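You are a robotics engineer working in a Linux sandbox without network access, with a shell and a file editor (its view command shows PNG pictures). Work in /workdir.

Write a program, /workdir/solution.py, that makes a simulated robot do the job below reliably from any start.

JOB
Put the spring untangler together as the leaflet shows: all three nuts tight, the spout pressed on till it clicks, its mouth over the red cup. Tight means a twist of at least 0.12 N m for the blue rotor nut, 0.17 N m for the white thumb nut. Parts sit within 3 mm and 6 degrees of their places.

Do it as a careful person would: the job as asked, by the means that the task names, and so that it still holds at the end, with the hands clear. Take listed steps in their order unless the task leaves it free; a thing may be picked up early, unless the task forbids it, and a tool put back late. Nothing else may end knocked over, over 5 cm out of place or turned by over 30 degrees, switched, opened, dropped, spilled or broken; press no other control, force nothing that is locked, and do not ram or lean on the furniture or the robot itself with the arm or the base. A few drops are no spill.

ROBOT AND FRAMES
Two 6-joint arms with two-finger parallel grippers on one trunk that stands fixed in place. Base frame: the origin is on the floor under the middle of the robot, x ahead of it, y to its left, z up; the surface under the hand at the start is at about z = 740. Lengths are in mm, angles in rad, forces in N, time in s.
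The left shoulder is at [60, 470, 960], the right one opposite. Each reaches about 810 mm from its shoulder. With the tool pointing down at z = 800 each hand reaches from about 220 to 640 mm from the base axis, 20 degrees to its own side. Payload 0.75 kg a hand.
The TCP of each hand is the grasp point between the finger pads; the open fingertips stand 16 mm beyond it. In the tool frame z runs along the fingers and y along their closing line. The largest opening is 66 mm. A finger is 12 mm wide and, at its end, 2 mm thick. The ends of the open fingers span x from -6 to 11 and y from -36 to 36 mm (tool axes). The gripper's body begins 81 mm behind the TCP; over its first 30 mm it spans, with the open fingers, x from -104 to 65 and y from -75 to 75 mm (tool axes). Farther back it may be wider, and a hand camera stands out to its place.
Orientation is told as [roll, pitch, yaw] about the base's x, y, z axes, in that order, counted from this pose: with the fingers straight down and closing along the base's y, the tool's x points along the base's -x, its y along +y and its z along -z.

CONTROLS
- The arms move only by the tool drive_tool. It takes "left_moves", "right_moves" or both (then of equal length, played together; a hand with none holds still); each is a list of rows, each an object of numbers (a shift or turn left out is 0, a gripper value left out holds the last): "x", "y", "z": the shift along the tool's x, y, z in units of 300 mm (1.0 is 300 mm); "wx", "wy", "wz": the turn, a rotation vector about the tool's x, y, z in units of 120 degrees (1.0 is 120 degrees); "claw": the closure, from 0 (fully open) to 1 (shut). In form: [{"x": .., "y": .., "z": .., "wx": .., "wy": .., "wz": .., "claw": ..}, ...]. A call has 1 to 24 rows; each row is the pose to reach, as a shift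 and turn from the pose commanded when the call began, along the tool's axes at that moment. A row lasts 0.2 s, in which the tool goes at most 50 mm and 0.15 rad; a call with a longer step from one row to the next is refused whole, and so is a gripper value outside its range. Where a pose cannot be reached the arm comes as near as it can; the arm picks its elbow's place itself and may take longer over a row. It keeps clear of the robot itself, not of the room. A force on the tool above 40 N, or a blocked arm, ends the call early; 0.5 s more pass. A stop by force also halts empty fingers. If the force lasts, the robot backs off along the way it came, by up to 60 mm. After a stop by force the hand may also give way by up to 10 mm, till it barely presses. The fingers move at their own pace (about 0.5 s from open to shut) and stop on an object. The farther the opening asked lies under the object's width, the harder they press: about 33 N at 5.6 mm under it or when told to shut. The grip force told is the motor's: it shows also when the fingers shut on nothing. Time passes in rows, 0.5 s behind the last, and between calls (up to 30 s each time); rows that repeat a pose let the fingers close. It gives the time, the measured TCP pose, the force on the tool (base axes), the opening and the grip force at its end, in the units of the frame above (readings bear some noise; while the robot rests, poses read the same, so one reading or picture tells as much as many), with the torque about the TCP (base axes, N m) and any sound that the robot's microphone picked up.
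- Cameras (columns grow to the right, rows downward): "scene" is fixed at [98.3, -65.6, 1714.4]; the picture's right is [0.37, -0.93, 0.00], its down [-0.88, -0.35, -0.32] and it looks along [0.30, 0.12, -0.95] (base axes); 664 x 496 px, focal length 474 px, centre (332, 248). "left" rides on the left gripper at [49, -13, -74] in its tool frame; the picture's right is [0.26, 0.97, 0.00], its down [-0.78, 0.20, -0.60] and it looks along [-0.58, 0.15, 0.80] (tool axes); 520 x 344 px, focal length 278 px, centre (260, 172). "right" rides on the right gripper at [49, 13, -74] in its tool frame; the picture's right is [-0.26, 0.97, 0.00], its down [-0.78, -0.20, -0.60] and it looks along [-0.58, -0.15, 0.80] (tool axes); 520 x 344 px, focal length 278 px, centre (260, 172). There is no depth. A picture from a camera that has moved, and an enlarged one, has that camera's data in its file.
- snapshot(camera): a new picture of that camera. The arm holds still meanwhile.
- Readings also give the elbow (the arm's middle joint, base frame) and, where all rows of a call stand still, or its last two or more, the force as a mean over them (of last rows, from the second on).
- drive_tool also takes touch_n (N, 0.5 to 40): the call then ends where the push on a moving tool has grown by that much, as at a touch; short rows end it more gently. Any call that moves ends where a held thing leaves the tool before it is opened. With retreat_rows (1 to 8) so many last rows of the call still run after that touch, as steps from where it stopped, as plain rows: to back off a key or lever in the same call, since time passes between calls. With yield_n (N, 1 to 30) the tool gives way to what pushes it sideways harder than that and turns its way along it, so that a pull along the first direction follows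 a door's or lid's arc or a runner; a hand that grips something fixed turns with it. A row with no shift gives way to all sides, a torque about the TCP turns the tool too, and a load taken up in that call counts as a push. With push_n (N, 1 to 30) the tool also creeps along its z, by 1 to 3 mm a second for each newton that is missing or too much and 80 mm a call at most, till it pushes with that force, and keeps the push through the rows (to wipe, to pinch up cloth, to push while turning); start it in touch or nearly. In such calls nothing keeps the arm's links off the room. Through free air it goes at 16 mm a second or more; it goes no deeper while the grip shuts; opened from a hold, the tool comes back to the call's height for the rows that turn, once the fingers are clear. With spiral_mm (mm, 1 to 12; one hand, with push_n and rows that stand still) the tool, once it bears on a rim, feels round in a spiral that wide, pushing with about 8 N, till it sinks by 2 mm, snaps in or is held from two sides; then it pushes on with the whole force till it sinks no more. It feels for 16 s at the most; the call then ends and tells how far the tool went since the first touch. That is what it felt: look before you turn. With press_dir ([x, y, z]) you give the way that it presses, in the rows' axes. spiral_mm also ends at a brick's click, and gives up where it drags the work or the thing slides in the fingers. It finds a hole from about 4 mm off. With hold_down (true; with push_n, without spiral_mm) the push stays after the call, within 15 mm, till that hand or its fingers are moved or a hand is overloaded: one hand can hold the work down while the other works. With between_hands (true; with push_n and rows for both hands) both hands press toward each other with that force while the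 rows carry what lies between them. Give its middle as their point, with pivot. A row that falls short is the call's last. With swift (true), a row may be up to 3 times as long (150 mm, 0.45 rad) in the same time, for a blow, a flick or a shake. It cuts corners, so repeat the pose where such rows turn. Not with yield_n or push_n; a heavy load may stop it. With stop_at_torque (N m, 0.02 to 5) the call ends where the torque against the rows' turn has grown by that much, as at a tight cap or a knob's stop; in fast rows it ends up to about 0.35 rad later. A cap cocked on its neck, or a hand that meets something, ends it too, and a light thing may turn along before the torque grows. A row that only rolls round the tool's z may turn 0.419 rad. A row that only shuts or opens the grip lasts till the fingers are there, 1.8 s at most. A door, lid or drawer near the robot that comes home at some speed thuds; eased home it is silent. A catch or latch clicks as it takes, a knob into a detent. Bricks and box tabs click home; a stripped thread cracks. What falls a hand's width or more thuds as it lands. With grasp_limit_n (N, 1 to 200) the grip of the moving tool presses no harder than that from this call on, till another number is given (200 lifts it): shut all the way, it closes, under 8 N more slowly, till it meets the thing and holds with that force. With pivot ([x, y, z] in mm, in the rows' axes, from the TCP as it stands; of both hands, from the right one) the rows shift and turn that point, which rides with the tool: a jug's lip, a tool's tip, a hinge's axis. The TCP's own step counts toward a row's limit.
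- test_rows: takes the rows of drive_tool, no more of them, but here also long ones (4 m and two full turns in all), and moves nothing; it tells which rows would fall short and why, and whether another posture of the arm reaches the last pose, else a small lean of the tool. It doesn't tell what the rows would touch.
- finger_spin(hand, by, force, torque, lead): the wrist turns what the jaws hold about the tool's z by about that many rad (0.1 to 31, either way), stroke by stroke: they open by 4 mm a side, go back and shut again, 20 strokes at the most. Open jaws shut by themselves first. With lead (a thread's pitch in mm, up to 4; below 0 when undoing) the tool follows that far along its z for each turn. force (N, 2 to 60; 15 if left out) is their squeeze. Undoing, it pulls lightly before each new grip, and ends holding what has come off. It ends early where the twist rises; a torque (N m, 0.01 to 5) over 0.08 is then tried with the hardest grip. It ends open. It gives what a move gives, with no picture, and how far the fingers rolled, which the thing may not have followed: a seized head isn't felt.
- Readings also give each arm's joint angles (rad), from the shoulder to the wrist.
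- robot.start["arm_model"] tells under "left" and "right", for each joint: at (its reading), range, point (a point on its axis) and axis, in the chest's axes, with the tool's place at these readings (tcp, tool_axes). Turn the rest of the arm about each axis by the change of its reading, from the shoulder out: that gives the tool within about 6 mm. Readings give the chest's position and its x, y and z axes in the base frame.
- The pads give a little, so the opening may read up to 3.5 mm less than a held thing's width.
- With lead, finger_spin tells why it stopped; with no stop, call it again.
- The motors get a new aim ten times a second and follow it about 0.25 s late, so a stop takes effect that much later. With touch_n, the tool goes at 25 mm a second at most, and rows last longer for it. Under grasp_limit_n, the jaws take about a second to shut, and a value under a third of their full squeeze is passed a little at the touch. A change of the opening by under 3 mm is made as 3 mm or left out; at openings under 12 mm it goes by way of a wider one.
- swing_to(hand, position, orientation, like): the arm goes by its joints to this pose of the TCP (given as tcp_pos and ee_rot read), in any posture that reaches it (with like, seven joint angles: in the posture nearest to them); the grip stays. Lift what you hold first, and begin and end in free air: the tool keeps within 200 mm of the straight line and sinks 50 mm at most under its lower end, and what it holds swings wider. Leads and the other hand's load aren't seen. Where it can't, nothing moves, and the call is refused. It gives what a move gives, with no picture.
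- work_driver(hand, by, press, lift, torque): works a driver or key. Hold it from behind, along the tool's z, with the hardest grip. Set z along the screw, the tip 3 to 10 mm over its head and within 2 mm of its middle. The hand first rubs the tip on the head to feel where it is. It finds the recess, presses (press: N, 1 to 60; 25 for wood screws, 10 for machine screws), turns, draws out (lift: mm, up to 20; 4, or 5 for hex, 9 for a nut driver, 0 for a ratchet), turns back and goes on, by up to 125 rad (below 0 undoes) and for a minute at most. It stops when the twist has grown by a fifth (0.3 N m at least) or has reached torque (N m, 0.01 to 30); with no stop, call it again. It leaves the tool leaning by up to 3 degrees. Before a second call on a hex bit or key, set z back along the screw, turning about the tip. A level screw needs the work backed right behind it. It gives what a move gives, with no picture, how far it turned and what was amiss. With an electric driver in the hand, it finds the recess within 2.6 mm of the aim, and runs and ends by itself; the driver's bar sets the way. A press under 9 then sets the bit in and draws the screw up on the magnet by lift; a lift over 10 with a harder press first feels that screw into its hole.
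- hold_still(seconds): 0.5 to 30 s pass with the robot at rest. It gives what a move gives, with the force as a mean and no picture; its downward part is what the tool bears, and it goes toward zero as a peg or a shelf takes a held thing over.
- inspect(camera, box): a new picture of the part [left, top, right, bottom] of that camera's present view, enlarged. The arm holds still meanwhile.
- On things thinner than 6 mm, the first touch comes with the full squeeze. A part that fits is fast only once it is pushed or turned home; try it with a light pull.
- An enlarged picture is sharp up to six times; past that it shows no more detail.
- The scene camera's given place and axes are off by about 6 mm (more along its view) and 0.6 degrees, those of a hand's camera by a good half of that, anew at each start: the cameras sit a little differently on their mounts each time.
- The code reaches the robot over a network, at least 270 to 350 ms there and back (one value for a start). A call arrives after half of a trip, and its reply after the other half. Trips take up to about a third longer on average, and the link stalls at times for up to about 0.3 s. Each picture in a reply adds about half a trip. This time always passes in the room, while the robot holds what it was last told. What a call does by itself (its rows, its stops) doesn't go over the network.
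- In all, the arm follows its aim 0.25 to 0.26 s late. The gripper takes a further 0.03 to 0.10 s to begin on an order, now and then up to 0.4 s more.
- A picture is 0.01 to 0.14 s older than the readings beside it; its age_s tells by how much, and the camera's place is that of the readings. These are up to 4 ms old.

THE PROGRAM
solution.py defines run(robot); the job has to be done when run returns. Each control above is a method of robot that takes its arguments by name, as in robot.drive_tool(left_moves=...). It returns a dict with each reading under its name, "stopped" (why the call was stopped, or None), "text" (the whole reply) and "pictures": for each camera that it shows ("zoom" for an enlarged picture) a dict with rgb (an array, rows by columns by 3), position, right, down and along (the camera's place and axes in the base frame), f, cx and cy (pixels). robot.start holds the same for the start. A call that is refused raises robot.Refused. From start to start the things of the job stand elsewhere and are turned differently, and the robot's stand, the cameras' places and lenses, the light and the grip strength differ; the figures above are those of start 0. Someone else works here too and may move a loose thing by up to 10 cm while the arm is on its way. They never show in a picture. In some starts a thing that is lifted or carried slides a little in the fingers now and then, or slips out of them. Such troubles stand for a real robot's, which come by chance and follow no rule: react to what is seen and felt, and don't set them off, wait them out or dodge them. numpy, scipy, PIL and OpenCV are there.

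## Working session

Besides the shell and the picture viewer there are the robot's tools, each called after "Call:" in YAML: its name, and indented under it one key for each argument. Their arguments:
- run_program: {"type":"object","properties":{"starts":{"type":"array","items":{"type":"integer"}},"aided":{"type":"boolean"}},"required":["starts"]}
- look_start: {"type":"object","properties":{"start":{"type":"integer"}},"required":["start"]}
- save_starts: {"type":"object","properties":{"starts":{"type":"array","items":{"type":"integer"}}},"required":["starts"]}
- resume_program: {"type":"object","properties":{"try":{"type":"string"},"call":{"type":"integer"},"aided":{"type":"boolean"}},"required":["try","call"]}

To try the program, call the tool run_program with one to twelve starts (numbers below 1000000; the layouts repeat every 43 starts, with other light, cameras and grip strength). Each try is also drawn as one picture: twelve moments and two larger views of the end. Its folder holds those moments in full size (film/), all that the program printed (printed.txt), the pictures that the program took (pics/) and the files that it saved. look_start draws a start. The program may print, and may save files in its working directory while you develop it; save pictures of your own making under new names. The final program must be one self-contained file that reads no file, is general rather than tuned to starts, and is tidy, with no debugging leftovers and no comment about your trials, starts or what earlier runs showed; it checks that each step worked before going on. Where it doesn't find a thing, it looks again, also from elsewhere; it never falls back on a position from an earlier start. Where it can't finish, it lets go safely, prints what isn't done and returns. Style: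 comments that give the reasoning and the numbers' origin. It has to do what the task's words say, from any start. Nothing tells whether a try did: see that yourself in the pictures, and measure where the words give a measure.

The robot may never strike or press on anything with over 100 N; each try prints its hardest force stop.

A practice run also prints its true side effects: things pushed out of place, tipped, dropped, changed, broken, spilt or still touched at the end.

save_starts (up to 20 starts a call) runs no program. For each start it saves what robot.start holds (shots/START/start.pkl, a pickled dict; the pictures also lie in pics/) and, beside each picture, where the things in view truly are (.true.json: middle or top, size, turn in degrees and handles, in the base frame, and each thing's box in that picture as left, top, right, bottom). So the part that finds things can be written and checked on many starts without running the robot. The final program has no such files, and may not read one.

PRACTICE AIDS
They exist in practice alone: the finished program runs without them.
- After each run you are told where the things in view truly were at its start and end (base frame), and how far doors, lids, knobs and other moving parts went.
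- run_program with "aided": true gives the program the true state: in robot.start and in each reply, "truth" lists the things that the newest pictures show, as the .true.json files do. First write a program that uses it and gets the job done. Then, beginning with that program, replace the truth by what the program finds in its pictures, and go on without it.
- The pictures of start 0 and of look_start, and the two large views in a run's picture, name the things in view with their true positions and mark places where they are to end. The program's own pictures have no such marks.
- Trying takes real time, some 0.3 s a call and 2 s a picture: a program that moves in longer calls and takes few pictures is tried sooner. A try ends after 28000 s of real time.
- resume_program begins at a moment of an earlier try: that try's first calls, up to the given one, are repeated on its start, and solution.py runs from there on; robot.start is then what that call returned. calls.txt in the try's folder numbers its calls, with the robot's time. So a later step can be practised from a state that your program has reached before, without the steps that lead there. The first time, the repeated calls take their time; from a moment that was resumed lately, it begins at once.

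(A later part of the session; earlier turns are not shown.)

```bash
cd /workdir && cat src/40_arm.py src/50_room.py
```

```text
# ---------------------------------------------------------------------------------------- arms

# What is off about an arm: six joint zeros, the shoulder's pose and the camera's pose on the hand.
ERROR_SIZE = np.r_[np.array([0.7, 0.7, 0.7, 2, 2, 2]) * DEG, [2] * 3, [0.2 * DEG] * 3,
                   [4] * 3, [0.3 * DEG] * 3]
# How far a joint stays behind its aim after a short step, and how widely it lands round that.
STICKING = np.array([0.0025, 0.016, 0.005, 0.002, 0.003, 0.003])
SCATTER = np.array([0.0016, 0.0035, 0.004, 0.0016, 0.0035, 0.0025])
STIFFNESS = np.array([43, 265, 227, 10, 37, 10.4])    # of the joints, in N m to the radian
JOINT_SETS = np.array(list(product((False, True), repeat=6))[1:])


def sag(q):
    """The shoulder and the elbow hang below their aim in proportion to the hand's lever."""
    fore = FOREARM * np.sin(q[1] + q[2]) + 90 * np.sin(q[1] + q[2] + q[4] * np.cos(q[3]))
    return np.array([0, 0.011 * (fore + UPPER_ARM * np.sin(q[1] + CRANK)), 0.008 * fore, 0, 0, 0]) / 300


class Arm:
    """One arm. Poses are true ones, by the calibration; `q` and `aim` are in the motors' terms."""

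    def __init__(self, rig, hand):
        self.rig, self.hand = rig, hand
        self.errors = np.zeros(18)
        self.biases = [np.zeros(6)]                   # of the pose reading against the pictures'
        self.claw, self.holding = 0.0, None           # holding: (part, its pose in the tool frame)
        self.note(rig.robot.start)
        self.aim = self.q - sag(self.q)

    def note(self, reply):
        if self.hand + "_tcp_pos" not in reply:
            return
        at, rot, angles, self.opening = (
            reply[f"{self.hand}_{key}"] for key in ("tcp_pos", "ee_rot", "joint angles", "opening"))
        self.force, self.torque = (np.array(reply[self.hand + k]) for k in ("_contact_force", "_ft_torque"))  #DEV
        self.read = pose(at, Rotation.from_euler("xyz", rot).as_matrix() @ DOWN)
        # The pose reading is finer than the joint readings, which only pick the branch.
        angles, bias = np.delete(angles, 2), np.mean(self.biases, axis=0)
        q = backward(self.hand, pose(at + bias[:3], turn(bias[3:]) @ self.read[:3, :3]), angles)
        self.q = angles if q is None or abs(q - angles).max() > 0.02 else q

    def joints_in(self, picture):
        return backward(self.hand, picture.told @ inv(camera_mount(self.hand)), self.q)

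    def stand(self):
        at = pose(SHOULDER[self.hand])
        return at @ nudge(self.errors[6:12]) @ inv(at)

    def mount(self):
        return camera_mount(self.hand) @ nudge(self.errors[12:])

    def tool(self, q=None):
        return self.stand() @ forward(self.hand, (self.q if q is None else q) + self.errors[:6])

    def joints(self, T, like=None):
        """The joint readings at which the tool is truly at T, or None if that is out of range."""
        q = backward(self.hand, inv(self.stand()) @ T, like)
        if q is None:
            return None
        q = q - self.errors[:6]
        return q if (q > JOINT_LOW + 0.04).all() and (q < JOINT_HIGH - 0.04).all() else None

    def play(self, aims, claw=None, **options):
        """Sends joint aims as rows, 24 to a call. Returns the last reply."""
        self.claw = self.claw if claw is None else float(claw)
        for first in range(0, len(aims), 24):
            chunk, origin = aims[first:first + 24], forward(self.hand, self.aim)
            rows = [gap(origin, forward(self.hand, q)) / ([300] * 3 + [120 * DEG] * 3) for q in chunk]
            rows = [dict(zip(("x", "y", "z", "wx", "wy", "wz"), row.tolist())) for row in rows]
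            if claw is not None:
                rows = [dict(row, claw=self.claw) for row in rows]
            reply = self.rig.call("drive_tool", **{self.hand + "_moves": rows}, **options)
            self.aim = chunk[-1]
            if reply["stopped"]:
                self.forget_aim()
                break
        return reply

    def forget_aim(self):
        """After the robot has chosen an aim itself, all that is known is that it lies near."""
        self.aim = self.q - sag(self.q)

    def relax(self):
        """Takes the aim back to where the arm is, so that it stops pushing."""
        self.ease_to(self.q - sag(self.q), 0.03)

    def correct_aim(self, path):
        """After a move through free air. A joint that has just moved lands within its scatter of
        where it was sent, and none rests farther from its aim than its friction allows. What goes
        beyond that shows that the aim isn't where it is believed to be."""
        miss = (self.q - path[-1]) * (abs(path[-1] - path[-5:][0]) > 0.01)
        rest, room = self.q - sag(self.q), STICKING + 2.5 * SCATTER
        self.aim = np.clip(self.aim + miss - 0.6 * miss.clip(-0.008, 0.008), rest - room, rest + room)

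    def follow(self, path, speed=35.0, **options):
        """Runs through joint postures at about `speed` mm a row, easing in and out."""
        path = np.array([self.q, *path])
        poses = [forward(self.hand, q) for q in path]
        steps = np.array([gap(a, b) for a, b in zip(poses, poses[1:])])
        rows = np.maximum(np.linalg.norm(steps[:, :3], axis=1) / speed,
                          np.linalg.norm(steps[:, 3:], axis=1) / min(0.11, speed / 250))
        rows = np.r_[0, np.cumsum(rows + 1e-6)]
        ease = np.minimum(np.arange(1, int(rows[-1]) + 4), 3.0)
        ease = np.cumsum(np.minimum(ease, ease[::-1]))
        path = np.array([np.interp(ease / ease[-1] * rows[-1], rows, joint) for joint in path.T]).T
        # Each joint's aim leads it by its friction, in the direction in which it is going.
        aims, lead = [self.aim], self.aim - self.q + sag(self.q)
        for before, q in zip([self.q, *path], path):
            going = np.minimum(abs(q - before) / 0.002, 1)
            lead = lead + going * (0.8 * STICKING * np.sign(q - before) - lead)
            aim = q - sag(q) + lead
            step = gap(forward(self.hand, aims[-1]), forward(self.hand, aim))
            count = int(max(norm(step[:3]) / 47, norm(step[3:]) / 0.14)) + 1       # a row's limits
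            aims += list(np.linspace(aims[-1], aim, count + 1)[1:])
        return self.play(aims[1:], **options)

    def straight(self, A, B, like):
        """Joint postures that take the tool along a straight line; None if one is out of range."""
        x, path = gap(A, B), []
        for t in np.linspace(0, 1, int(max(norm(x[:3]) / 15, norm(x[3:]) / 0.1)) + 2)[1:]:
            like = self.joints(A @ nudge(t * x), like)
            if like is None:
                return None
            path.append(like)
        return path

    def slide(self, T, speed=15.0, **options):
        path = self.straight(self.tool(), T, self.q)
        if path is None:
            raise Trouble(f"the {self.hand} arm can't reach along that line")
        return self.follow(path, speed, **options)

    def home_in(self, T, point=(0, 0, 0), across=0.6, height=1.5, degrees=0.8, tries=25):
        """Trims until `point` of the tool is within these tolerances of where T has it.

        Every joint that moves lands at random within its SCATTER, so each try moves only the
        set of joints that promises the least error, and the others stay stuck where they are.
        """
        scale = 1 / np.array([across, across, height] + [degrees * DEG] * 3)
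        lead = np.outer((-1, 1), STICKING)
        for _ in range(tries):
            now = self.tool()
            miss = scale * np.r_[apply(T, point) - apply(now, point),
                                 turn_of(T[:3, :3] @ now[:3, :3].T)]
            if max(norm(miss[:2]), abs(miss[2]), norm(miss[3:])) < 1:
                return True
            J = jacobian(self.hand, self.q + self.errors[:6])
            J[:3] += np.cross(J[3:].T, now[:3, :3] @ point).T
            J *= scale[:, None]
            plans = []
            for moved in JOINT_SETS:
                step = np.zeros(6)
                step[moved] = np.linalg.lstsq(J[:, moved], miss, rcond=None)[0]
                plans.append((norm(miss - J @ step) ** 2 + 0.6 * norm(J * SCATTER * moved) ** 2,
                              step))
            step = min(plans, key=lambda plan: plan[0])[1]
            before, way, joints = self.q, (step > 0).astype(int), np.arange(6)
            aim = np.where(step != 0, before + step - sag(before) + lead[way, joints], self.aim)
            count = int(abs(step).max() / 0.02) + 1
            if self.play(list(np.linspace(self.aim, aim, count + 1)[1:]))["stopped"]:
                return False
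            short = np.where(step != 0, before + step - self.q, 0)
            lead[way, joints] += 0.6 * short
            lead = np.clip(lead, -STICKING - 5 * SCATTER, STICKING + 5 * SCATTER)
        return False

    def dip(self, depth):
        """Lowers the tool by the shoulder alone, which keeps it best on its line, until it has
        sunk by `depth` or bears on something with about 3 N. Tells whether it got down."""
        lever, goal = -jacobian(self.hand, self.q)[2, 1], self.tool()[2, 3] - depth
        aim, stalls = self.aim.copy(), 0
        aim[1] = max(aim[1], (self.q - sag(self.q) + 0.6 * STICKING)[1])
        while self.tool()[2, 3] > goal and stalls < 3:
            before, aim = self.tool()[2, 3], aim + [0, 2.5 / lever, 0, 0, 0, 0]
            if self.play([(self.aim + aim) / 2, aim])["stopped"]:
                return False
            stalls = stalls + 1 if before - self.tool()[2, 3] < 0.9 else 0
        return stalls < 3

    def pushing(self, force, going=None):
        """The aim at which the tool pushes with this force while the joints are `going` that way,
        or while something holds it where it is."""
        torque = force @ jacobian(self.hand, self.q)[:3] / 1000
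        going = torque if going is None else going / 0.02
        return self.q - sag(self.q) + torque / STIFFNESS + STICKING * np.clip(going, -1, 1)

    def ease_to(self, aim, step=0.012, **options):
        count = int(abs(aim - self.aim).max() / step) + 1
        return self.play(list(np.linspace(self.aim, aim, count + 1)[1:]), **options)

    def open_to(self, opening, **options):
        return self.play([self.aim] * 2, claw=np.clip(1 - opening / WIDEST, 0, 1), **options)

    def roll_to(self, angle, opening=None, step=0.4, **options):
        """Turns the last joint alone, by `step` a row, after the fingers have had their time."""
        aims = list(np.linspace(self.aim, np.r_[self.aim[:5], angle],
                                int(abs(angle - self.aim[5]) / step) + 2)[1:])
        if opening is None:
            return self.play(aims, **options)
        return self.play([self.aim] * 3 + aims, claw=1 - opening / WIDEST, **options)


class Rig:
    """The robot with its cameras, and their calibration."""

    def __init__(self, robot):
        self.robot = robot
        self.arms = {hand: Arm(self, hand) for hand in HANDS}
        self.scene_error, self.clicked = np.zeros(6), False
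        pictures = robot.start["pictures"]
        self.usual_greens = {camera: green_in(data["rgb"]) for camera, data in pictures.items()}
        self.greens = dict(self.usual_greens)
        self.lenses = {camera: self.develop(camera, data) for camera, data in pictures.items()}

    def call(self, name, **arguments):
        try:
            reply = getattr(self.robot, name)(**arguments)
        except self.robot.Refused as refusal:
            raise Trouble(f"{name} was refused: {refusal}") from None
        for arm in self.arms.values():
            arm.note(reply)
        heard = reply["text"].partition("heard:")[2].partition("\n")[0]
        self.clicked |= "click" in heard or "snap" in heard
        return reply

    def develop(self, camera, data):
        # Each picture has its own exposure, so the table in it is the better measure of its light.
        green, share = table_colour(data["rgb"], self.usual_greens[camera])
        if share > 0.1:
            self.greens[camera] = green
        green = self.greens[camera]
        picture = Picture(data, green, camera)
        if camera in self.arms:
            arm = self.arms[camera]
            picture.q, picture.opening = arm.joints_in(picture), round(arm.opening, 1)
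            told = picture.told @ inv(camera_mount(camera))
            arm.biases.append(np.r_[told[:3, 3] - arm.read[:3, 3],
                                    turn_of(told[:3, :3] @ arm.read[:3, :3].T)])
        self.place(picture)
        return picture

    def place(self, picture):
        """Gives a picture its camera's calibrated pose."""
        if picture.camera in self.arms:
            arm = self.arms[picture.camera]
            picture.pose = arm.tool(picture.q) @ arm.mount()
            picture.blinds = [(fingers_shape(picture.opening), inv(arm.mount()))]
        else:
            picture.pose = picture.told @ nudge(self.scene_error)

    def snapshot(self, camera):
        return self.develop(camera, self.call("snapshot", camera=camera)["pictures"][camera])

    def camera_pose(self, camera):
        arm = self.arms.get(camera)
        return arm.tool() @ arm.mount() if arm else self.lenses[camera].told @ nudge(self.scene_error)

    def close_up(self, camera, points, margin):
        """An enlarged picture of these points and `margin` mm round them; None if out of view."""
        lens = self.lenses[camera]
        seen = apply(inv(self.camera_pose(camera)), np.reshape(points, (-1, 3)))
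        uv = lens.pixels(seen[seen[:, 2] > 20])
        if not lens.inside(uv).any():
            return None
        room = margin * lens.f / np.median(seen[:, 2].clip(20))
        low, high = np.maximum(uv.min(0) - room, 0), np.minimum(uv.max(0) + room, lens.size)
        half = lens.size / 2 * np.clip(((high - low) / lens.size).max(), 1 / 6, 1)
        if half[0] > 0.45 * lens.size[0]:
            return self.snapshot(camera)
        middle = np.clip((low + high) / 2, half, lens.size - half)
        box = [int(v) for v in (*(middle - half), *(middle + half))]
        return self.develop(camera, self.call("inspect", camera=camera, box=box)["pictures"]["zoom"])

    def calibrate(self, base_views, finger_views, base):
        """Fits the errors of both arms and of the scene camera, and the base's pose, to views of
        the base and of the fingers. A view is (picture, pose in its camera's frame, information).
        """
        size = np.r_[ERROR_SIZE, ERROR_SIZE, [5, 5, 8], [0.6 * DEG] * 3,
                     [30, 30, 0.5], np.array([0.15, 0.15, 10]) * DEG]
        # No view counts as better than the arm's own model is: 0.2 mm and 0.08 degrees.
        roots = [np.linalg.cholesky(np.linalg.inv(np.linalg.inv(information + 1e-6 * np.eye(6))
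                                                  + spread(0.2, 0.08))).T
                 for *_, information in base_views + finger_views]

        def misses(x):
            errors = x * size
            self.arms["left"].errors, self.arms["right"].errors = errors[:18], errors[18:36]
            self.scene_error, B = errors[36:42], base @ nudge(errors[42:])
            for picture, *_ in base_views:
                self.place(picture)
            gaps = [gap(picture.pose @ seen, B) for picture, seen, _ in base_views]
            gaps += [gap(self.arms[picture.camera].mount() @ seen, np.eye(4))
                     for picture, seen, _ in finger_views]
            gaps = np.array([root @ g for root, g in zip(roots, gaps)])
            return gaps, np.linalg.norm(gaps, axis=1, keepdims=True)

        x, trust = np.zeros(48), 1.0
        for _ in range(3):                            # a view that disagrees loses its say
            x = least_squares(lambda x: np.r_[(misses(x)[0] * trust).ravel(), x], x, method="lm",
                              ftol=1e-3).x
            trust = 1 / np.hypot(1, misses(x)[1] / 5)
        return base @ nudge((x * size)[42:]), misses(x)[1].ravel()


# ------------------------------------------------------------------------------- keeping clear

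@lru_cache(maxsize=None)
def gripper(opening):
    """Points on the gripper in the tool frame, each with the radius that it stands for."""
    fingers, hand = fingers_shape(opening), hand_shape().skin(13)
    near, far = fingers.skin(3), fingers.skin(7)
    fingers = np.vstack([near[near[:, 2] > -6], far[far[:, 2] <= -6]])
    return np.vstack([np.c_[fingers, np.where(fingers[:, 2] > -6, 0, 1.5)],
                      np.c_[hand, np.full(len(hand), 6.0)]])


class Room:
    """Obstacles as a cloud of points."""

    def __init__(self, *clouds):
        self.points = np.vstack([np.empty((0, 3)), *clouds])
        self.tree = cKDTree(np.vstack([(0, 0, -1000), self.points]), balanced_tree=False)

    def clearance(self, T, cloud, most=20.0):
        d = self.tree.query(apply(T, cloud[:, :3]), distance_upper_bound=most + 6)[0]
        return min(float((d - cloud[:, 3]).min()), most)


def smeared(points, mm):
    """Where a thing's points may come to lie if it ends up this far from where it is meant to."""
    return np.vstack([points[k % 2::2] + rz(k * PI / 3) @ (mm, 0, 0) for k in range(6)])


def above_table(T, cloud):
    return float((cloud[:, :3] @ T[2, :3] - cloud[:, 3]).min()) + T[2, 3] - TABLE


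class Clutter:
    """Whatever has no model, as a height map. A spot is free once any camera has seen the green
    table through it, and a thing reaches up only as far as such free spots let it."""
    CELL, LEVELS = 5.0, np.arange(2.0, 270, 8)

    def __init__(self):
        self.xy = np.stack(np.mgrid[150:760:self.CELL, -600:520:self.CELL], -1)
        self.levels = np.full(self.xy.shape[:2], len(self.LEVELS))
        self.paper = np.zeros(self.levels.shape, bool)

    def carve(self, picture):
        def shows(mask, xy, z):
            seen = apply(inv(picture.pose), np.c_[xy, np.full(len(xy), TABLE + z)])
            uv = picture.pixels(seen)
            ok = (seen[:, 2] > 20) & picture.inside(uv, 0)
            ok[ok] = mask[tuple(uv[ok].round().astype(int).T[::-1])]
            return ok
        green = ndimage.binary_erosion(picture.colour("green") > 0.6)
        for k, z in enumerate(self.LEVELS):
            cells = self.levels > k
            self.levels[cells] = np.where(shows(green, self.xy[cells], z), k, self.levels[cells])
        pale = shows(picture.colour("white") > 0.5, self.xy.reshape(-1, 2), 0)
        self.paper |= pale.reshape(self.paper.shape)

    def explain(self, points, margin=9.0):
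        """Takes out the cells under a thing that has a model."""
        hull = ConvexHull(points[:, :2]).equations
        self.levels[(self.xy @ hull[:, :2].T + hull[:, 2] < margin).all(-1)] = 0

    def depth(self, free):
        return ndimage.distance_transform_edt(~free) * self.CELL

    def inland(self):
        """How far each spot lies within the table's edge. The table's side is green too, which
        puts the edge up to 10 mm too far out."""
        top = ndimage.binary_opening(self.levels == 0, np.ones((5, 5)))
        hull = ConvexHull(self.xy[top]).equations
        return -(self.xy @ hull[:, :2].T + hull[:, 2]).max(-1) - 7

    def cells(self, points):
        """Indices into the map."""
        ij = ((points[..., :2] - self.xy[0, 0]) / self.CELL).round().astype(int)
        return tuple(np.moveaxis(ij.clip(0, np.array(self.levels.shape) - 1), -1, 0))

    def space(self, points):
        """A map of how far each spot is from these points and from the table's edge."""
        taken = np.zeros((2, *self.levels.shape), bool)
        taken[0][self.cells(points)] = taken[1][self.cells(points[points[:, 2] > TABLE + 60])] = True
        # The gripper needs more room beside tall things. Cells that were never seen to be free
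        # are mostly shadows of things that have a model, so those count for less.
        return np.min([self.depth(taken[0]), self.depth(taken[1]) - 12,
                       self.depth(self.levels > 0) + 10, self.inland()], axis=0)

    def points(self):
        free, on_table = self.levels == 0, self.inland() > 5
        # The leaflets are the wide pale things; they are tents, 265 high with sides of slope 3.
        leaflet = ndimage.binary_opening(self.paper & ~free & (free.sum(0) > 10), np.ones((22, 22)))
        leaflet = ndimage.binary_dilation(leaflet, iterations=3)
        depth = self.depth(free)
        limit = np.where(leaflet, 10 + 3 * depth, np.minimum(30 + 6 * depth, 130) * on_table)
        height = np.minimum(np.r_[0, self.LEVELS + 4][self.levels], limit)
        height *= ndimage.binary_opening(~free, np.ones((2, 2)))      # single cells are grain
        # Thin things such as springs show smaller than they are.
        wide = ndimage.binary_dilation(ndimage.binary_opening(~free, np.ones((12, 12))), iterations=3)
        height = np.maximum(height, ndimage.maximum_filter((height + 4) * (height > 0) * ~wide, 3))
        lowest = ndimage.minimum_filter(height, 3)
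        out = [np.c_[self.xy[height > 0], TABLE + height[height > 0]]]
        for z in self.LEVELS:
            side = (lowest <= z) & (z < height)
            out.append(np.c_[self.xy[side], np.full(side.sum(), TABLE + z)])
        return np.vstack(out)


# The front edge of the robot's own platform, which stands 90 mm above the table.
PLATFORM = np.mgrid[150:196:9, -600:601:9, 790:836:9].reshape(3, -1).T.astype(float)


def strain(arm, T, like=None):
    """How awkward it is for the arm to hold the tool at T (inf if it can't), and the posture."""
    q = arm.joints(T, like)
    if q is None or q[4] < 0.25 or abs(q[3]) > 1.45 or abs(q[5]) > 2.9:
        return np.inf, None
    # Near full stretch the arm's friction is felt many times over along its reach.
    stretch = norm(T[:3, 3] - HAND * T[:3, 2] - SHOULDER[arm.hand])
    if stretch > 597:
        return np.inf, None
    lean = np.arccos(np.clip(-T[2, 2], -1, 1))
    return ((max(stretch - 500, 0) / 45) ** 2 + (lean / 0.55) ** 2 + q[3] ** 2
            + (q[5] / 3.5) ** 2), q


def backed(T, distance):
    return T @ pose((0, 0, -distance))


def raised(T, height):
    return pose((0, 0, height)) @ T


def route(arm, goal, room, cloud):
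    """Joint postures to `goal` by the lowest way that keeps 20 mm clear, or less near its ends;
    and by how much the best way falls short of that."""
    def lifted(q, height):
        T = arm.tool(q)
        if T[2, 3] >= height:
            return []
        axis, path = unit(np.cross(UP, SHOULDER[arm.hand] - T[:3, 3])), []
        for z in np.linspace(T[2, 3], height, int((height - T[2, 3]) / 50) + 2)[1:]:
            for lean in np.arange(0, 0.8, 0.04):      # high up, the wrist doesn't reach as far out
                up = pose((*T[:2, 3], z), turn(lean * axis) @ T[:3, :3])
                if norm(up[:3, 3] - HAND * up[:3, 2] - SHOULDER[arm.hand]) < 598:
                    break
            q = arm.joints(up, q)
            if q is None:
                break
            path.append(q)
        return path

    def clear(q):
        T = arm.tool(q)
        return min(room.clearance(T, cloud), above_table(T, cloud))
    ends = [(arm.tool(q), clear(q) - 2) for q in (arm.q, goal)]
    best = -np.inf, None
    for height in (0, 840, 890, 940, 990, 1040, 1100, 1160):
        corners = [arm.q, *lifted(arm.q, height), *lifted(goal, height)[::-1], goal]
        path = [q for a, b in zip(corners, corners[1:])
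                for q in np.linspace(a, b, int(abs((b - a) * (3, 3, 2, 1, 1, 0.6)).max() / 0.1) + 2)[1:]]
        spare = 0.0
        for q in path:
            wanted = min([19] + [c + 0.2 * norm(arm.tool(q)[:3, 3] - T[:3, 3]) for T, c in ends])
            spare = min(spare, clear(q) - wanted)
            if spare < best[0]:
                break
        if spare > best[0]:
            best = spare, path
        if spare >= 0:
            break
    return best[1], -best[0]
```

```bash
cd /workdir && cat src/60_bench.py
```

```text
# ------------------------------------------------------------------------- moving and looking

PARKED = {hand: pose((250, -400 * MIRROR[hand], 1100), DOWN) for hand in HANDS}
# The table within the arms' reach, in cells that one enlarged picture shows sharply enough.
CELLS = [np.array([(x + dx, y + dy, TABLE) for dx, dy in product((0, 160), (0, 190))])
         for x, y in product(range(190, 660, 160), range(-370, 380, 190))]
TOWER = skin("base")[skin("base")[:, 2] > 14]         # all of the base but its plate
LOOKOUTS = [np.array([x, y, TABLE]) for y, x in product((30, 240, -200), (530, 320))]


def log(*words):
    print(*words, flush=True)


class Bench:
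    """What is known of the table, how the arms move over it, and how things are found on it."""

    def __init__(self, robot):
        self.rig = Rig(robot)
        self.arms = self.rig.arms
        self.base, self.board, self.parts = Part("base"), Part("board"), make_parts()
        self.clutter = Clutter()
        self.clutter.carve(self.rig.lenses["scene"])
        self.course = []                              # poses that the base is about to go through
        self.mirages = []                             # where a close look didn't find a part
        self.doubts = set()                           # to be told at the end
        self.rng, self.calibrated = np.random.default_rng(0), False

    # What stands where.

    def holder(self, part):
        return next((a for a in self.arms.values() if a.holding and a.holding[0] is part), None)

    def other(self, arm):
        return next(a for a in self.arms.values() if a is not arm)

    def watcher(self, point):
        """The arm that is to look at a point: the nearer one, unless its view is blocked."""
        return min(self.arms.values(),
                   key=lambda arm: (bool(arm.holding), norm(point - SHOULDER[arm.hand])))

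    def loose(self):
        return [p for p in self.parts if not p.fitted and p.T is not None and not self.holder(p)]

    def body(self, part):
        """A part's shape; for the base, together with all that has been fitted to it."""
        return alone(part.name) + [(p.shape, raised(p.place, p.height)) for p in self.parts
                                   if p.fitted and part is self.base]

    def things(self, without=()):
        """(part, pose) of all that has a model and isn't in a hand."""
        things = [(p, p.T) for p in (self.base, self.board, *self.loose()) if p.T is not None]
        if self.base not in without:
            things += [(p, self.base.T @ raised(p.place, p.height)) for p in self.parts if p.fitted]
        return [(p, T) for p, T in things if p not in without]

    def room(self, without=(), extra=()):
        return Room(self.clutter.points(), PLATFORM, *extra,
                    *(apply(T, skin(p.name)) for p, T in self.things(without)))

    def site(self):
        """Where the base is going to stand."""
        return self.course[-1] if self.course else self.base.T

    def later_room(self, part, without=(), extra=()):
        """The room as it will be when this part's turn comes."""
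        turns = [k for k, p in enumerate(self.parts) if p.name == part.name]
        built = [apply(self.site() @ p.place, skin(p.name)) for p in self.parts[:turns[-1]]]
        built.append(smeared(apply(self.site(), skin("base")), 8 * bool(self.course)))
        return self.room([part, self.base, *self.parts[:turns[0]], *without], [*built, *extra])

    def load(self, arm):
        """The gripper's points and those of what it holds."""
        cloud = gripper(round(arm.opening))
        if arm.holding:
            part, H = arm.holding
            points = apply(H, skin(part.name)[::5])
            cloud = np.vstack([cloud, np.c_[points, np.ones(len(points))]])
        return cloud

    def outline(self, arm):
        return apply(arm.tool(), self.load(arm)[:, :3])

    # Moving.

    def checked(self, arm, reply):
        if arm.holding:
            self.feel_held(arm, "left the tool" in (reply["stopped"] or ""))
        if reply["stopped"]:
            raise Trouble(f"the {arm.hand} arm was stopped: {reply['stopped']}")

    def feel_held(self, arm, gone=False):
        """The fingers close up when a thing leaves them."""
        part = arm.holding[0]
        if gone or arm.opening < max(0.3, 0.5 * part.hold.width - 2):
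            arm.holding, part.T = None, None
            part.astray = norm((arm.tool() - self.base.T)[:2, 3]) < 150
            arm.open_to(part.hold.opening, grasp_limit_n=200)
            raise Trouble(f"the {part.name} has slipped out of the fingers")

    def travel(self, arm, T):
        other, parking = self.other(arm), T is PARKED[arm.hand]
        if not parking and not other.holding:
            self.park(other)
        goal = arm.joints(T)
        if goal is None:
            raise Trouble(f"the {arm.hand} arm can't reach there")
        room = self.room(extra=[self.outline(other)])
        path, short = route(arm, goal, room, self.load(arm))
        if short > 9 and not parking:
            raise Trouble(f"the {arm.hand} arm has no clear way")
        self.checked(arm, arm.follow(path, speed=26.0 if arm.holding or short > 9 else 36.0))
        arm.correct_aim(path)

    def park(self, arm):
        if norm(gap(arm.tool(), PARKED[arm.hand])[:3]) > 60:
            self.travel(arm, PARKED[arm.hand])

    def slide(self, arm, T, speed=12.0):
        self.checked(arm, arm.slide(T, speed))

    def lower(self, arm, T):
        """Goes down to T in short stages, or until the hand stops following.

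        The joints are soft, so an aim a few mm beyond a contact presses with a few newtons.
        """
        stalls = 0
        for _ in range(14):
            left = (arm.tool() - T)[2, 3]
            if left < 0.5 or stalls == 2:
                break
            self.slide(arm, raised(T, left - min(7.0, left + 2) - 2 * stalls), speed=3.0)
            stalls = stalls + 1 if left - (arm.tool() - T)[2, 3] < 0.8 else 0

    def viewpoints(self, arm, target, count):
        """Postures high over the table from which the target shows just beyond the fingers."""
        mount, room, found = camera_mount(arm.hand), self.room(), []
        ray = mount[:3, :3] @ unit((0, -0.22, 1))
        for _ in range(20000):
            eye = self.rng.uniform((240, -330, 1030), (560, 330, 1160))
            R, sight = rz(self.rng.uniform(-PI, PI)) @ DOWN, unit(target - eye)
            R = turn(unit(np.cross(R @ ray, sight)) * np.arccos(R @ ray @ sight)) @ R
            T = pose(eye - R @ mount[:3, 3], R)
            cost, q = strain(arm, T)
            if cost < 6 and T[2, 3] > 970 and room.clearance(T, self.load(arm), 45) > 40:
                found.append(q)
                if len(found) == count:
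                    return np.array(found)
        raise Trouble(f"the {arm.hand} arm has nowhere to look from")

    def look_from_above(self, arm, target):
        """Each time from a new place: the nearest to the target of a few."""
        tools = [arm.tool(q) for q in self.viewpoints(arm, target, 4)]
        self.travel(arm, min(tools, key=lambda T: norm(T[:3, 3] - target)))

    # Looking at a thing that is believed to be somewhere.

    def close_view(self, camera, part, T, cov, margin, earlier=()):
        """A new close-up, and the part fitted to it and to any earlier ones."""
        picture = self.rig.close_up(camera, apply(T, skin(part.name)[::20]), margin)
        if picture is None:
            return None, Fit(T)
        others = [(p.shape, A) for p, A in self.things([part]) if norm((A - T)[:3, 3]) < 200]
        for arm in self.arms.values():
            if arm.holding and arm.holding[0] is not part:
                others.append((arm.holding[0].shape, arm.tool() @ arm.holding[1]))
            if arm.holding and arm.hand != camera:
                others.append((fingers_shape(round(arm.opening)), arm.tool()))
        # The rotor's disc fits at any turn, so its blades are tried all round.
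        turns = ROUND[:6] if part.name == "rotor" and part in self.loose() else ROUND[:1]
        fits = [(T @ S, fit([picture, *earlier], self.body(part), T @ S, cov, others)) for S in turns]
        T, found = max(fits, key=lambda tried: tried[1].edges + 0.02 * (tried is fits[0]))
        if not earlier:
            found.T = tempered(part.name, found, T, cov, picture.pose[:3, 3])
        return picture, found

    def update(self, arm, part, shift):
        """Brings a loose part's pose up to date; tells whether it showed."""
        for cov, margin in ((resting(part, part.T, shift), 6 + 2 * shift),
                            (resting(part, part.T, 9, height=7, tilt=5), 30)):
            found = self.close_view(arm.hand, part, part.T, cov, margin)[1]
            if convincing(part.name, found):
                part.T = levelled(part.name, found.T)
                return True
        return False

    def look_at(self, arm, part, shift):
        if part is self.base:
            self.check_base(arm, shift)
        elif not self.update(arm, part, shift):
            self.doubt_place(part)
            raise Trouble(f"the {part.name} isn't where it was")

    def doubt_place(self, part):
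        """The part has to be found anew, and near here only a hand's camera will be believed."""
        self.mirages.append((part.name, middle_of(part.name, part.T)))
        part.T = None

    def look_at_base(self, arm, shift):
        """Fits the base to new pictures until it holds still; tells whether it showed."""
        for _ in range(5):
            before, cov = self.base.T, spread([shift, shift, 0.2], [0.1, 0.1, 0.7 * shift])
            found = self.close_view(arm.hand, self.base, before, cov, 3 * shift)[1]
            if found.edges < 0.48 or found.count < 60:
                return False
            # It stands level on the table, and what counts is where its upper end is.
            self.base.T = flat(*apply(found.T, 90 * UP)[:2], yaw_of(found.T), before[2, 3])
            moved = norm(gap(before, self.base.T) * (1, 1, 0, 0, 0, 80))
            if max(shift, moved) < 2:
                break
            shift = max(min(shift, moved / 2), 0.8)
        return True

    def check_base(self, arm, shift):
        """Brings the base's pose up to date; if it doesn't show from here, the hand goes up."""
        if not self.look_at_base(arm, shift):
            self.find_base(arm)

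    def find_base(self, arm):
        """From above all of the base shows, so that a wrong match is told from the right one."""
        if arm.holding:                               # that would block the view
            self.park(arm)
            arm = self.other(arm)
        for k in range(5):
            if k == 2 and self.search([self.base]):
                break
            self.look_from_above(arm, apply(self.base.T, (34, 0, 90)))
            if self.look_at_base(arm, 9.0):
                return
        raise Trouble("the base is nowhere to be seen")

    def measure_held(self, arm, camera=None):
        """Finds how the part really lies in the fingers; tells whether it showed."""
        self.feel_held(arm)
        part, H = arm.holding
        T, pads = arm.tool() @ H, arm.tool() @ pose((PAD_X, 0, 10))
        # It can slide and turn between the pads far more than across them.
        for shift, degrees in (((1.2, 0.5, 1.2), (2, 3, 2)), ((4, 1, 4), (5, 14, 6))):
            cov = spinless(part, seen_from(pads, T, shift, degrees))
            picture, found = self.close_view(camera or arm.hand, part, T, cov, 8 + 3 * shift[0])
            if found.count >= 20 and found.edges > 0.45:
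                arm.holding = part, inv(arm.tool(None if camera else picture.q)) @ found.T
                return True
        return False

    # Searching the table.

    def grounded(self, part, T, eye):
        """One view tells little of distance: T is moved along the line of sight until the thing
        rests on the table, the peg board or the base's plate."""
        if perched(part.name, T):
            return T
        points = apply(T, skin(part.name))
        floor = np.full(len(points), TABLE)
        for slab, top in ((self.board, 12), (self.base, 10)):
            if slab.T is not None and part in self.parts:
                normals, limits, _ = slab.shape.blocks[0]
                below = apply(inv(slab.T), points) * (1, 1, 0) + 5 * UP
                floor[(below @ normals.T < limits - 3).all(1)] = TABLE + top
        ray = eye - middle_of(part.name, T)
        return pose(ray / ray[2] * (floor - points[:, 2]).max()) @ T

    def identify(self, camera, part, guesses):
        """Tries the best guesses for each resting attitude on close-ups; the winner or None."""
        name, size, tried, best = part.name, size_of(part.name), [], (0.72, None)
        alike = Room(*(apply(T, skin(p.name)) for p, T in self.things([part])
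                       if colour_of(p.name) == colour_of(name) and p in self.parts))
        beside = Room(*(apply(p.T, skin(p.name)) for p in self.loose() if p is not part)).points
        # From afar, the same thing would be mistaken for the part again.
        wrong = [at for kind, at in self.mirages if kind == name and camera == "scene"]
        guesses = sorted((guess for guess in guesses
                          if all(norm(middle_of(name, guess[2]) - at) > 9 + 0.4 * size for at in wrong)),
                         key=lambda guess: -guess[0])
        for merit, rest, T in guesses:
            middle, near = middle_of(name, T), [at for k, at in tried if k == rest]
            if (merit < (0.55 if rest else 0.4) * guesses[0][0] or len(near) == (2 if rest else 4)
                    or any(norm(middle - at) < size for at in near)
                    or alike.tree.query(middle)[0] < 8.5):
                continue
            tried.append((rest, middle))
            T = self.grounded(part, T, self.rig.camera_pose(camera)[:3, 3])
            cov = resting(part, T, 2 + 0.06 * size, *((8, 14) if name == "spout" else (3, 1)))
            picture, found = self.close_view(camera, part, T, cov, 14)
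            if name == "spout":                       # its outline changes as it tilts
                picture, found = self.close_view(camera, part, found.T, 0.4 * cov, 14)
            if convincing(name, found):
                # Upside down, a thing shows only some of the same edges, and those fit as well.
                # So does the rim of some larger thing, on one side; and a glimpse fits anything.
                merit = (found.merit + 0.12 * (rest <= 0) - 1.5 * max(0.45 - found.all_round, 0)
                         - 0.6 * spill(picture, name, found.T, beside)
                         - 0.3 * ramp(found.count, 70, 20))
                if merit > best[0]:
                    best = merit, self.grounded(part, levelled(name, found.T), picture.pose[:3, 3])
        return best[1]

    def search_on_top(self, part):
        """Looks for a dropped part on the untangler: about its own place, or lying on top."""
        place = self.base.T @ part.place
        level = LID_TOP if part.name == "cup" else part.place[2, 3]
        cell = apply(self.base.T, level * UP) + [*product((-35, 35), (-35, 35), [0])]
        arm = self.watcher(place[:3, 3])
        self.look_from_above(arm, place[:3, 3])
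        picture = self.rig.close_up(arm.hand, cell, 50)
        guesses = scan(picture, part.name, self.body(part), cell) if picture else []
        guesses.append((max([0.3] + [merit for merit, *_ in guesses]), -1,
                        raised(place, min(part.entry / 2, 6))))
        part.T = self.identify(arm.hand, part, guesses)

    def search(self, parts):
        """Looks for things all over the table, with the scene camera and then with the hands'
        from one place after another. Returns those that it doesn't find."""
        # What may lie on top of others, or carry them, comes first.
        missing = sorted(parts, key=lambda part: part.name not in ("base", "board", "spout"))
        for target in [None, *LOOKOUTS]:
            if not missing:
                break
            if target is None:
                camera, cells = "scene", CELLS
                for arm in self.arms.values():
                    self.park(arm)
            else:
                arm = self.watcher(target)
                camera, cells = arm.hand, [c for c in CELLS if norm(c.mean(0) - target) < 240]
                self.look_from_above(arm, target)
                arm.open_to(WIDEST)
            guesses = {part.name: [] for part in missing}
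            # The base's round tower would pass for the faint drum.
            tower = () if self.base in missing else apply(self.base.T, TOWER)
            for cell in cells:
                picture = self.rig.close_up(camera, np.vstack([cell, cell + 50 * UP]), 30)
                if picture is not None:
                    self.clutter.carve(picture)
                    for name, part in {part.name: part for part in missing}.items():
                        guesses[name] += scan(picture, name, self.body(part), cell, tower)
            for part in missing[:]:
                T = self.identify(camera, part, guesses[part.name])
                if T is not None:
                    part.T = T
                    self.clutter.explain(apply(T, skin(part.name)))
                    missing.remove(part)
        return missing

    # Calibration.

    def base_view(self, picture, shift, degrees):
        """The base as a camera that may be this far off shows it, first wide, then enlarged."""
        B = self.base.T
        cov = seen_from(picture.pose, B, shift, degrees) + spread((10, 10, 3), (0.5, 0.5, 2))
        found = fit([picture], alone("base"), B, cov)
        picture.cache.clear()
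        if found.edges > 0.45:
            picture = self.rig.close_up(picture.camera, apply(found.T, skin("base")[::50]), 10)
            found = fit([picture], alone("base"), found.T,
                        np.linalg.inv(0.1 * found.information + np.linalg.inv(cov)))
            picture.cache.clear()
            if found.edges > 0.58:
                return [(picture, inv(picture.pose) @ found.T, found.information)]
        return []

    def finger_view(self, arm, picture):
        tool, blinds, picture.blinds = arm.tool(picture.q), picture.blinds, []
        found = fit([picture], [(fingers_shape(picture.opening), np.eye(4))], tool,
                    seen_from(picture.pose, tool, 4, 0.3) + spread(0.01, 0.01))
        picture.blinds = blinds
        return [(picture, inv(picture.pose) @ found.T, found.information)] * (found.edges > 0.85)

    def calibrate(self):
        """Each hand camera looks at the base from eight sides, and at its own fingers."""
        if self.search([self.base]):
            raise Trouble("the base is nowhere to be seen")
        scene_views, base_views, finger_views, wide = [], [], [], []
        for arm in self.arms.values():
            postures = self.viewpoints(arm, apply(self.base.T, (34, 0, 70)), 120)
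            scaled, chosen, views = postures / postures.std(0), [0], []
            while len(chosen) < 8:                    # as unlike as can be
                apart = np.linalg.norm(scaled[:, None] - scaled[chosen], axis=2).min(1)
                chosen.append(apart.argmax())
            for k, q in enumerate(sorted(postures[chosen], key=lambda q: q[5])):
                # An arm may be in the scene camera's way, so it tries until it has a good view.
                scene_views = scene_views or self.base_view(self.rig.snapshot("scene"), 6, 0.6)
                self.travel(arm, arm.tool(q))
                arm.open_to((WIDEST, 48)[k % 2])
                wide.append(self.rig.snapshot(arm.hand))
                finger_views += self.finger_view(arm, wide[-1])
                views += self.base_view(wide[-1], 8, 2.5)
            if len(views) < 6:
                raise Trouble(f"the {arm.hand} camera doesn't make out the base")
            base_views += views
        self.base.T, misses = self.rig.calibrate(scene_views + base_views, finger_views, self.base.T)
        log(f"calibrated on {len(scene_views)} + {len(base_views)} + {len(finger_views)} views, "
            f"which miss by {np.median(misses):.1f} to {misses.max():.1f} standard deviations")
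        if np.quantile(misses, 0.8) > 6:
            raise Trouble("the views of the base disagree")
        self.clutter, self.calibrated = Clutter(), True
        for picture in wide:
            self.rig.place(picture)
            self.clutter.carve(picture)
            picture.cache.clear()
        self.clutter.carve(self.rig.snapshot("scene"))
        self.clutter.explain(apply(self.base.T, skin("base")))
```

```bash
cd /workdir && cat src/65_hands.py
```

```text
# -------------------------------------------------------------------------- handling the parts

HOVER = 55.0                                          # how far before a grip the hand looks
ASIDE = 45.0                                          # from there to a second viewpoint


class Grip:
    """A hold, turned about the part's axis, for one arm: G is the tool in the part's frame."""

    def __init__(self, cost, arm, hold, G):
        self.cost, self.arm, self.hold, self.G = cost, arm, hold, G


@lru_cache(maxsize=None)
def usable_holds(name, snug=False):
    """The holds at which the open gripper clears the part itself, also on the way in."""
    room = Room(skin(name))
    return [hold for hold in (map(Hold.snug, HOLDS[name]) if snug else HOLDS[name])
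            if all(room.clearance(backed(hold.G, d), gripper(hold.opening)) > 1.5
                   for d in (0, 12, 30))]


def onward_holds(name, T):
    """The holds that get a part at T nearer to being fitted. The tool leans by 52 degrees at the
    most, so a part that is upside down has to be laid on its side first."""
    holds = usable_holds(name)
    if name == "spout" or T[2, 2] > 0.99:
        return [hold for hold in holds if hold.fits != (name == "spout")]
    return [hold for hold in holds if -hold.G[2, 2] > (0.6 if T[2, 2] > -0.5 else -0.8)]


def lies_on(upper, lower):
    """Whether one loose part reaches over another."""
    above, below = (apply(part.T, skin(part.name)) for part in (upper, lower))
    over = cKDTree(below[:, :2]).query(above[:, :2])[0] < 1.5
    under = cKDTree(above[:, :2]).query(below[:, :2])[0] < 1.5
    return over.sum() > 40 and above[over, 2].mean() > below[under, 2].mean() + 3


class Hands(Bench):
    """Picking things up, setting them down and passing them from hand to hand."""

    def each_grip(self, part, T, room, holds=None, turns=None, lift=45.0, arms=None):
        """The best way for each arm and hold to have the part at T."""
        for arm, hold in product(arms or self.arms.values(), usable_holds(part.name) if holds is None else holds):
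            tools = [(strain(arm, T @ S @ hold.G)[0], T @ S @ hold.G) for S in turns or part.same
                     if (T @ S @ hold.G)[2, 2] < -0.5]
            best, cloud = (np.inf, None), gripper(hold.opening)
            for cost, tool in sorted(tools, key=lambda t: t[0]):
                if cost >= best[0]:
                    break
                ways = [backed(tool, HOVER), raised(tool, lift)]
                cost = max(cost, *(strain(arm, way)[0] for way in ways))
                if cost >= best[0] or above_table(tool, cloud) < 1.2:
                    continue
                clear = room.clearance(tool, cloud)
                for way in [backed(tool, 20), raised(tool, 20), *ways]:
                    clear = min(clear, room.clearance(way, cloud)) if clear > hold.margin else clear
                if clear > hold.margin:
                    best = min(best, (cost + (7 / clear) ** 2, tool), key=lambda t: t[0])
            if best[1] is not None:
                yield Grip(best[0] + hold.cost, arm, hold, inv(T) @ best[1])

    def grips(self, *what, **how):
        return sorted(self.each_grip(*what, **how), key=lambda grip: grip.cost)

    def graspable(self, part, room):
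        return any(self.each_grip(part, part.T, room))

    def carried(self, part, grip, T, room, turns, lift):
        """The best of T's turns for a part that is held with this grip; None if none will do."""
        grips = self.grips(part, T, room, [grip.hold.slid(grip.G)], turns, lift, [grip.arm])
        return T @ grips[0].G @ inv(grip.G) if grips else None

    def grip_of(self, arm):
        part, H = arm.holding
        return Grip(0.0, arm, part.hold, inv(H))

    # Picking up and setting down.

    def reach_for(self, part, grip):
        """Puts the open fingers round a thing, looking at it twice on the way."""
        arm, hold = grip.arm, grip.hold
        wide = self.room().clearance(backed(part.T @ grip.G, HOVER), gripper(WIDEST)) > 6
        opening = WIDEST if wide else hold.opening
        arm.open_to(min(opening, max(arm.opening, hold.opening)), grasp_limit_n=200)
        self.travel(arm, backed(part.T @ grip.G, HOVER))
        if abs(arm.opening - opening) > 2:
            arm.open_to(opening)
        if self.holder(part):
            self.size_up(arm, part)
        else:
            self.clutter.carve(self.rig.snapshot(arm.hand))
            self.look_at(arm, part, 4.0)
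        if min(self.room([part]).clearance(part.T @ grip.G, gripper(hold.opening)) - 1.0,
               above_table(part.T @ grip.G, gripper(hold.opening))) < 0:
            raise Trouble(f"there is no room for the fingers at the {part.name}")
        arm.open_to(hold.opening)
        if norm(gap(arm.tool(), backed(part.T @ grip.G, HOVER))[:3]) > 25:
            self.travel(arm, backed(part.T @ grip.G, HOVER))
        self.slide(arm, backed(part.T @ grip.G, 22))
        arm.home_in(backed(part.T @ grip.G, 22), across=1.5, height=4, degrees=1.5)
        self.look_at(arm, part, 1.0)
        if norm(gap(arm.tool(), backed(part.T @ grip.G, 22))[:3]) > 20:
            raise Trouble(f"the hand has lost its way to the {part.name}")
        self.slide(arm, backed(part.T @ grip.G, 2), speed=5.0)
        arm.home_in(part.T @ grip.G, (0, 0, 10), across=0.9 if "nut" in part.name else 1.2,
                    height=1.2, degrees=1.2)

    def close(self, arm, part, hold):
        arm.open_to(0, grasp_limit_n=GRIP_LIMIT.get(part.name, 200))
        # The pads give, so the opening reads up to 3.5 mm less than the width.
        if not max(0.3, hold.width - 5) < arm.opening < hold.width + 3:
            arm.open_to(hold.opening, grasp_limit_n=200)
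            self.back_off(arm)
            raise Trouble(f"the fingers didn't close on the {part.name} as they should")

    def pick_up(self, part, grip):
        """From the table or out of the other hand."""
        arm, giver = grip.arm, self.holder(part)
        self.reach_for(part, grip)
        self.close(arm, part, grip.hold)
        H = inv(arm.tool()) @ part.T
        H[1, 3] -= apply(H @ grip.G, (0, 0, 10))[1]                    # closing has centred it
        if giver:
            self.let_go(giver)
        arm.holding, part.hold, part.astray = (part, H), grip.hold, False
        part.came_from = None if giver else part.T
        if giver:
            self.back_off(giver)
            self.measure_held(arm, giver.hand)        # its own camera sees it from one end only
        else:
            self.lift(arm, 40)
        self.measure_held(arm)

    def lift(self, arm, height):
        """Lifts what is held; but if it doesn't follow a light pull, the hand lets go."""
        start, part = arm.tool(), arm.holding[0]
        for pull in (14, 24):
            self.slide(arm, raised(start, pull), speed=5.0)
            if (arm.tool() - start)[2, 3] > 4:
                return self.slide(arm, raised(start, height), speed=8.0)
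        self.let_go(arm)
        part.fitted = norm((part.T - self.base.T @ part.place)[:2, 3]) < 4
        self.back_off(arm)
        raise Trouble(f"the {part.name} is fast where it is")

    def let_go(self, arm):
        part, H = arm.holding
        part.T, arm.holding = arm.tool() @ H, None
        arm.relax()                                   # else the hand would drop as it opens
        arm.open_to(part.hold.opening, grasp_limit_n=200)

    def back_off(self, arm):
        self.slide(arm, backed(arm.tool(), 20), speed=5.0)
        if arm.joints(backed(arm.tool(), HOVER - 20)) is not None:
            self.slide(arm, backed(arm.tool(), HOVER - 20))

    def set_down(self, arm, T):
        part = arm.holding[0]
        self.travel(arm, raised(T, 30) @ inv(arm.holding[1]))
        self.measure_held(arm)
        self.slide(arm, raised(T, 5) @ inv(arm.holding[1]), speed=6.0)
        arm.home_in(raised(T, 4) @ inv(arm.holding[1]), across=3, height=3, degrees=1.5)
        self.lower(arm, T @ inv(arm.holding[1]))
        self.let_go(arm)
        part.T = levelled(part.name, part.T)
        self.back_off(arm)
        self.look_at(arm, part, 3.0)

    # Moving parts about on the table.

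    def spots(self, part, arm, takers):
        """Free places for a part, the best first: its pose there, and the turns that fit in.
        For a part that has fallen over, those at which it would stand upright come first."""
        name, spots = part.name, []
        space = self.clutter.space(np.vstack([
            self.room([part]).points, self.later_room(part).points,
            *(apply(B, skin("base")) for B in self.course)]))
        xy = self.clutter.xy[::2, ::2].reshape(-1, 2)
        far, stretch = (np.min([np.linalg.norm(xy - SHOULDER[a.hand][:2], axis=1) for a in arms], 0)
                        for arms in (takers or [arm], [arm]))
        remote = (((far - 520).clip(0) / 35) ** 2 + ((stretch - 520).clip(0) / 70) ** 2
                  + ((260 - xy[:, 0]).clip(0) / 20) ** 2
                  + np.linalg.norm(xy - part.T[:2, 3], axis=1) / 500)
        # Failing all else, it is let go just as it hangs in the hand.
        for rest in RESTS[name] + [laid(name, part.T)] * (not takers):
            spins = part.same[::2] if abs(rest[2, 2]) < 0.99 else ROUND[:1]
            foot = np.unique((apply(rest, skin(name)) / 9).round() * (9, 9, 0), axis=0)
            spare = np.array([space[self.clutter.cells(xy[:, None] + apply(S, foot)[:, :2])].min(1)
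                              for S in ROUND]).T
            most, chosen = spare.max(1), []
            for k in np.argsort(np.where(most < 7, np.inf, remote + (24 / most.clip(1)) ** 2)):
                if most[k] < 7 or len(chosen) == 16:
                    break
                if all(norm(xy[k] - at) >= 25 for at in chosen):
                    chosen.append(xy[k])
                    spots.append((flat(*xy[k]) @ rest, [
                        inv(rest) @ S @ rest @ spin for S, mm in zip(ROUND, spare[k])
                        for spin in spins if mm >= max(min(most[k] - 6, 16), 7)]))
        return spots

    def spot(self, part, grip, takers, spots):
        """The first of these places to which this grip can take a part, and where one of the
        takers (if any are named) can go on with it."""
        room, later = self.room([part]), self.later_room(part)
        for T, turns in spots:
            T = self.carried(part, grip, T, room, turns, 30)
            if T is None or takers and not any(
                    self.each_grip(part, T, later, onward_holds(part.name, T), arms=takers)):
                continue
            if not self.hems_in(part, T):
                return T
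        return None

    def hems_in(self, part, T):
        """Whether a part set down at T would keep the hands from a neighbour."""
        there = [smeared(apply(T, skin(part.name)), 6)]
        return any(not self.graspable(p, self.later_room(p, [part], there))
                   and self.graspable(p, self.later_room(p, [part]))
                   for p in self.loose() if p is not part and norm((p.T - T)[:2, 3]) < 150)

    def shift(self, part, takers):
        """Moves a loose part to a free spot, if possible one where a taker can get at it.
        Tells whether there was a way."""
        self.uncover(part)
        room, snug = self.room([part]), usable_holds(part.name, snug=True)
        spots, tried = lru_cache(lambda arm: self.spots(part, arm, takers)), []
        for grip in self.grips(part, part.T, room) or self.grips(part, part.T, room, snug):
            # The lean decides how far out the part can be set down, so each lean gets its turn.
            tried.append((grip.arm, round(grip.G[2, 2], 1)))
            if tried.count(tried[-1]) <= 3 and self.spot(part, grip, takers, spots(grip.arm)) is not None:
                log(f"  moving the {part.name} with the {grip.arm.hand} hand")
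                self.pick_up(part, grip)
                self.put_away(grip.arm, takers)
                return True
        return False

    def put_away(self, arm, takers):
        part, H = arm.holding
        part.T = arm.tool() @ H
        for wanted in (takers, []):
            T = self.spot(part, self.grip_of(arm), wanted, self.spots(part, arm, wanted))
            if T is not None:
                return self.set_down(arm, T)
        if part.came_from is None:
            raise Trouble(f"there is nowhere to set the {part.name} down")
        self.set_down(arm, part.came_from)

    def free_hands(self, but=None):
        for arm in self.arms.values():
            if arm.holding and arm.holding[0] is not but:
                self.put_away(arm, self.takers(arm.holding[0]))

    def takers(self, part):
        """The arm that is to take a part from the table."""
        at = apply(self.site(), part.place[:3, 3])
        arm = min(self.arms.values(), key=lambda arm: norm((at - SHOULDER[arm.hand])[:2]))
        return [self.other(arm) if part.name == "spout" else arm]

    def clear_away(self, part):
        return self.shift(part, self.takers(part)) or self.shift(part, [])

    def uncover(self, part):
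        for other in self.loose():
            if other is not part and lies_on(other, part) and not self.clear_away(other):
                raise Trouble(f"the {other.name} can't be taken off the {part.name}")

    def make_room(self, part):
        """Moves the neighbours that keep the hands from a part; tells whether there were any."""
        if self.graspable(part, self.room([part])):
            return False
        near = sorted(self.loose(), key=lambda p: norm((p.T - part.T)[:3, 3]))[1:4]
        return any(self.graspable(part, self.room([part, *group])) and all(map(self.clear_away, group))
                   for count in (1, 2) for group in combinations(near, count))

    def free_and_move(self, part):
        return self.clear_away(part) or self.make_room(part) and self.clear_away(part)

    # From hand to hand.

    def meeting(self, given, placings):
        """The other hand's best grip on a part that is held with `given`, and the part's pose in
        the air for that; None if the two hands would be in each other's way."""
        giver, best = given.arm, (np.inf, None, None)
        there = Room(*(apply(backed(given.G, d), gripper(given.hold.opening)[:, :3]) for d in (0, 25)))
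        for grip in placings:
            clear = min(there.clearance(backed(grip.G, d), gripper(grip.hold.opening))
                        for d in (0, 25, HOVER))
            if grip.arm is giver or clear < 4:
                continue
            # The hands lean toward each other alike, each from its own side.
            down = unit(given.G[:3, 2] + grip.G[:3, 2])
            across = unit(given.G[:3, 2] - grip.G[:3, 2]) * MIRROR[giver.hand]
            R = np.array([np.cross(down, across), across, -down])
            stations = [(g.arm, backed(g.G, d)) for g in (given, grip) for d in (0, HOVER)]
            stations.append((grip.arm, pose(ASIDE * given.G[:3, 2]) @ backed(grip.G, HOVER)))
            for _ in range(60):
                T = pose(self.rng.uniform((280, -70, 1000), (420, 70, 1070)),
                         turn(self.rng.normal(size=3) * (0.15, 0.3, 0.5)) @ R)
                cost = (grip.cost + (10 / clear) ** 2
                        + np.mean([strain(arm, T @ G)[0] for arm, G in stations]))
                if cost < best[0]:
                    best = cost, grip, T
        return best

    def size_up(self, arm, part):
        """Finds a part that the other hand holds out. With both hands leaning, the arms disagree
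        by up to 15 mm, and one view tells little of distance; so a second is taken from aside."""
        cov = spinless(part, seen_from(pose(middle_of(part.name, part.T)), part.T, 7, 2.5))
        picture, found = self.close_view(arm.hand, part, part.T, cov, 25)
        if picture is not None:
            self.slide(arm, pose(ASIDE * self.other(arm).tool()[:3, 2]) @ arm.tool())
            found = self.close_view(arm.hand, part, found.T, cov, 25, [picture])[1]
        if not convincing(part.name, found):
            raise Trouble(f"the {part.name} doesn't show in the other hand")
        part.T = found.T

    def hand_over(self, part, giver, placings):
        _, grip, T = self.meeting(self.grip_of(giver), placings)
        if grip is None:
            return self.put_away(giver, self.takers(part))
        log(f"  passing the {part.name} to the {grip.arm.hand} hand")
        self.travel(giver, T @ inv(giver.holding[1]))
        self.measure_held(giver)
        part.T = giver.tool() @ giver.holding[1]
        self.pick_up(part, grip)
```

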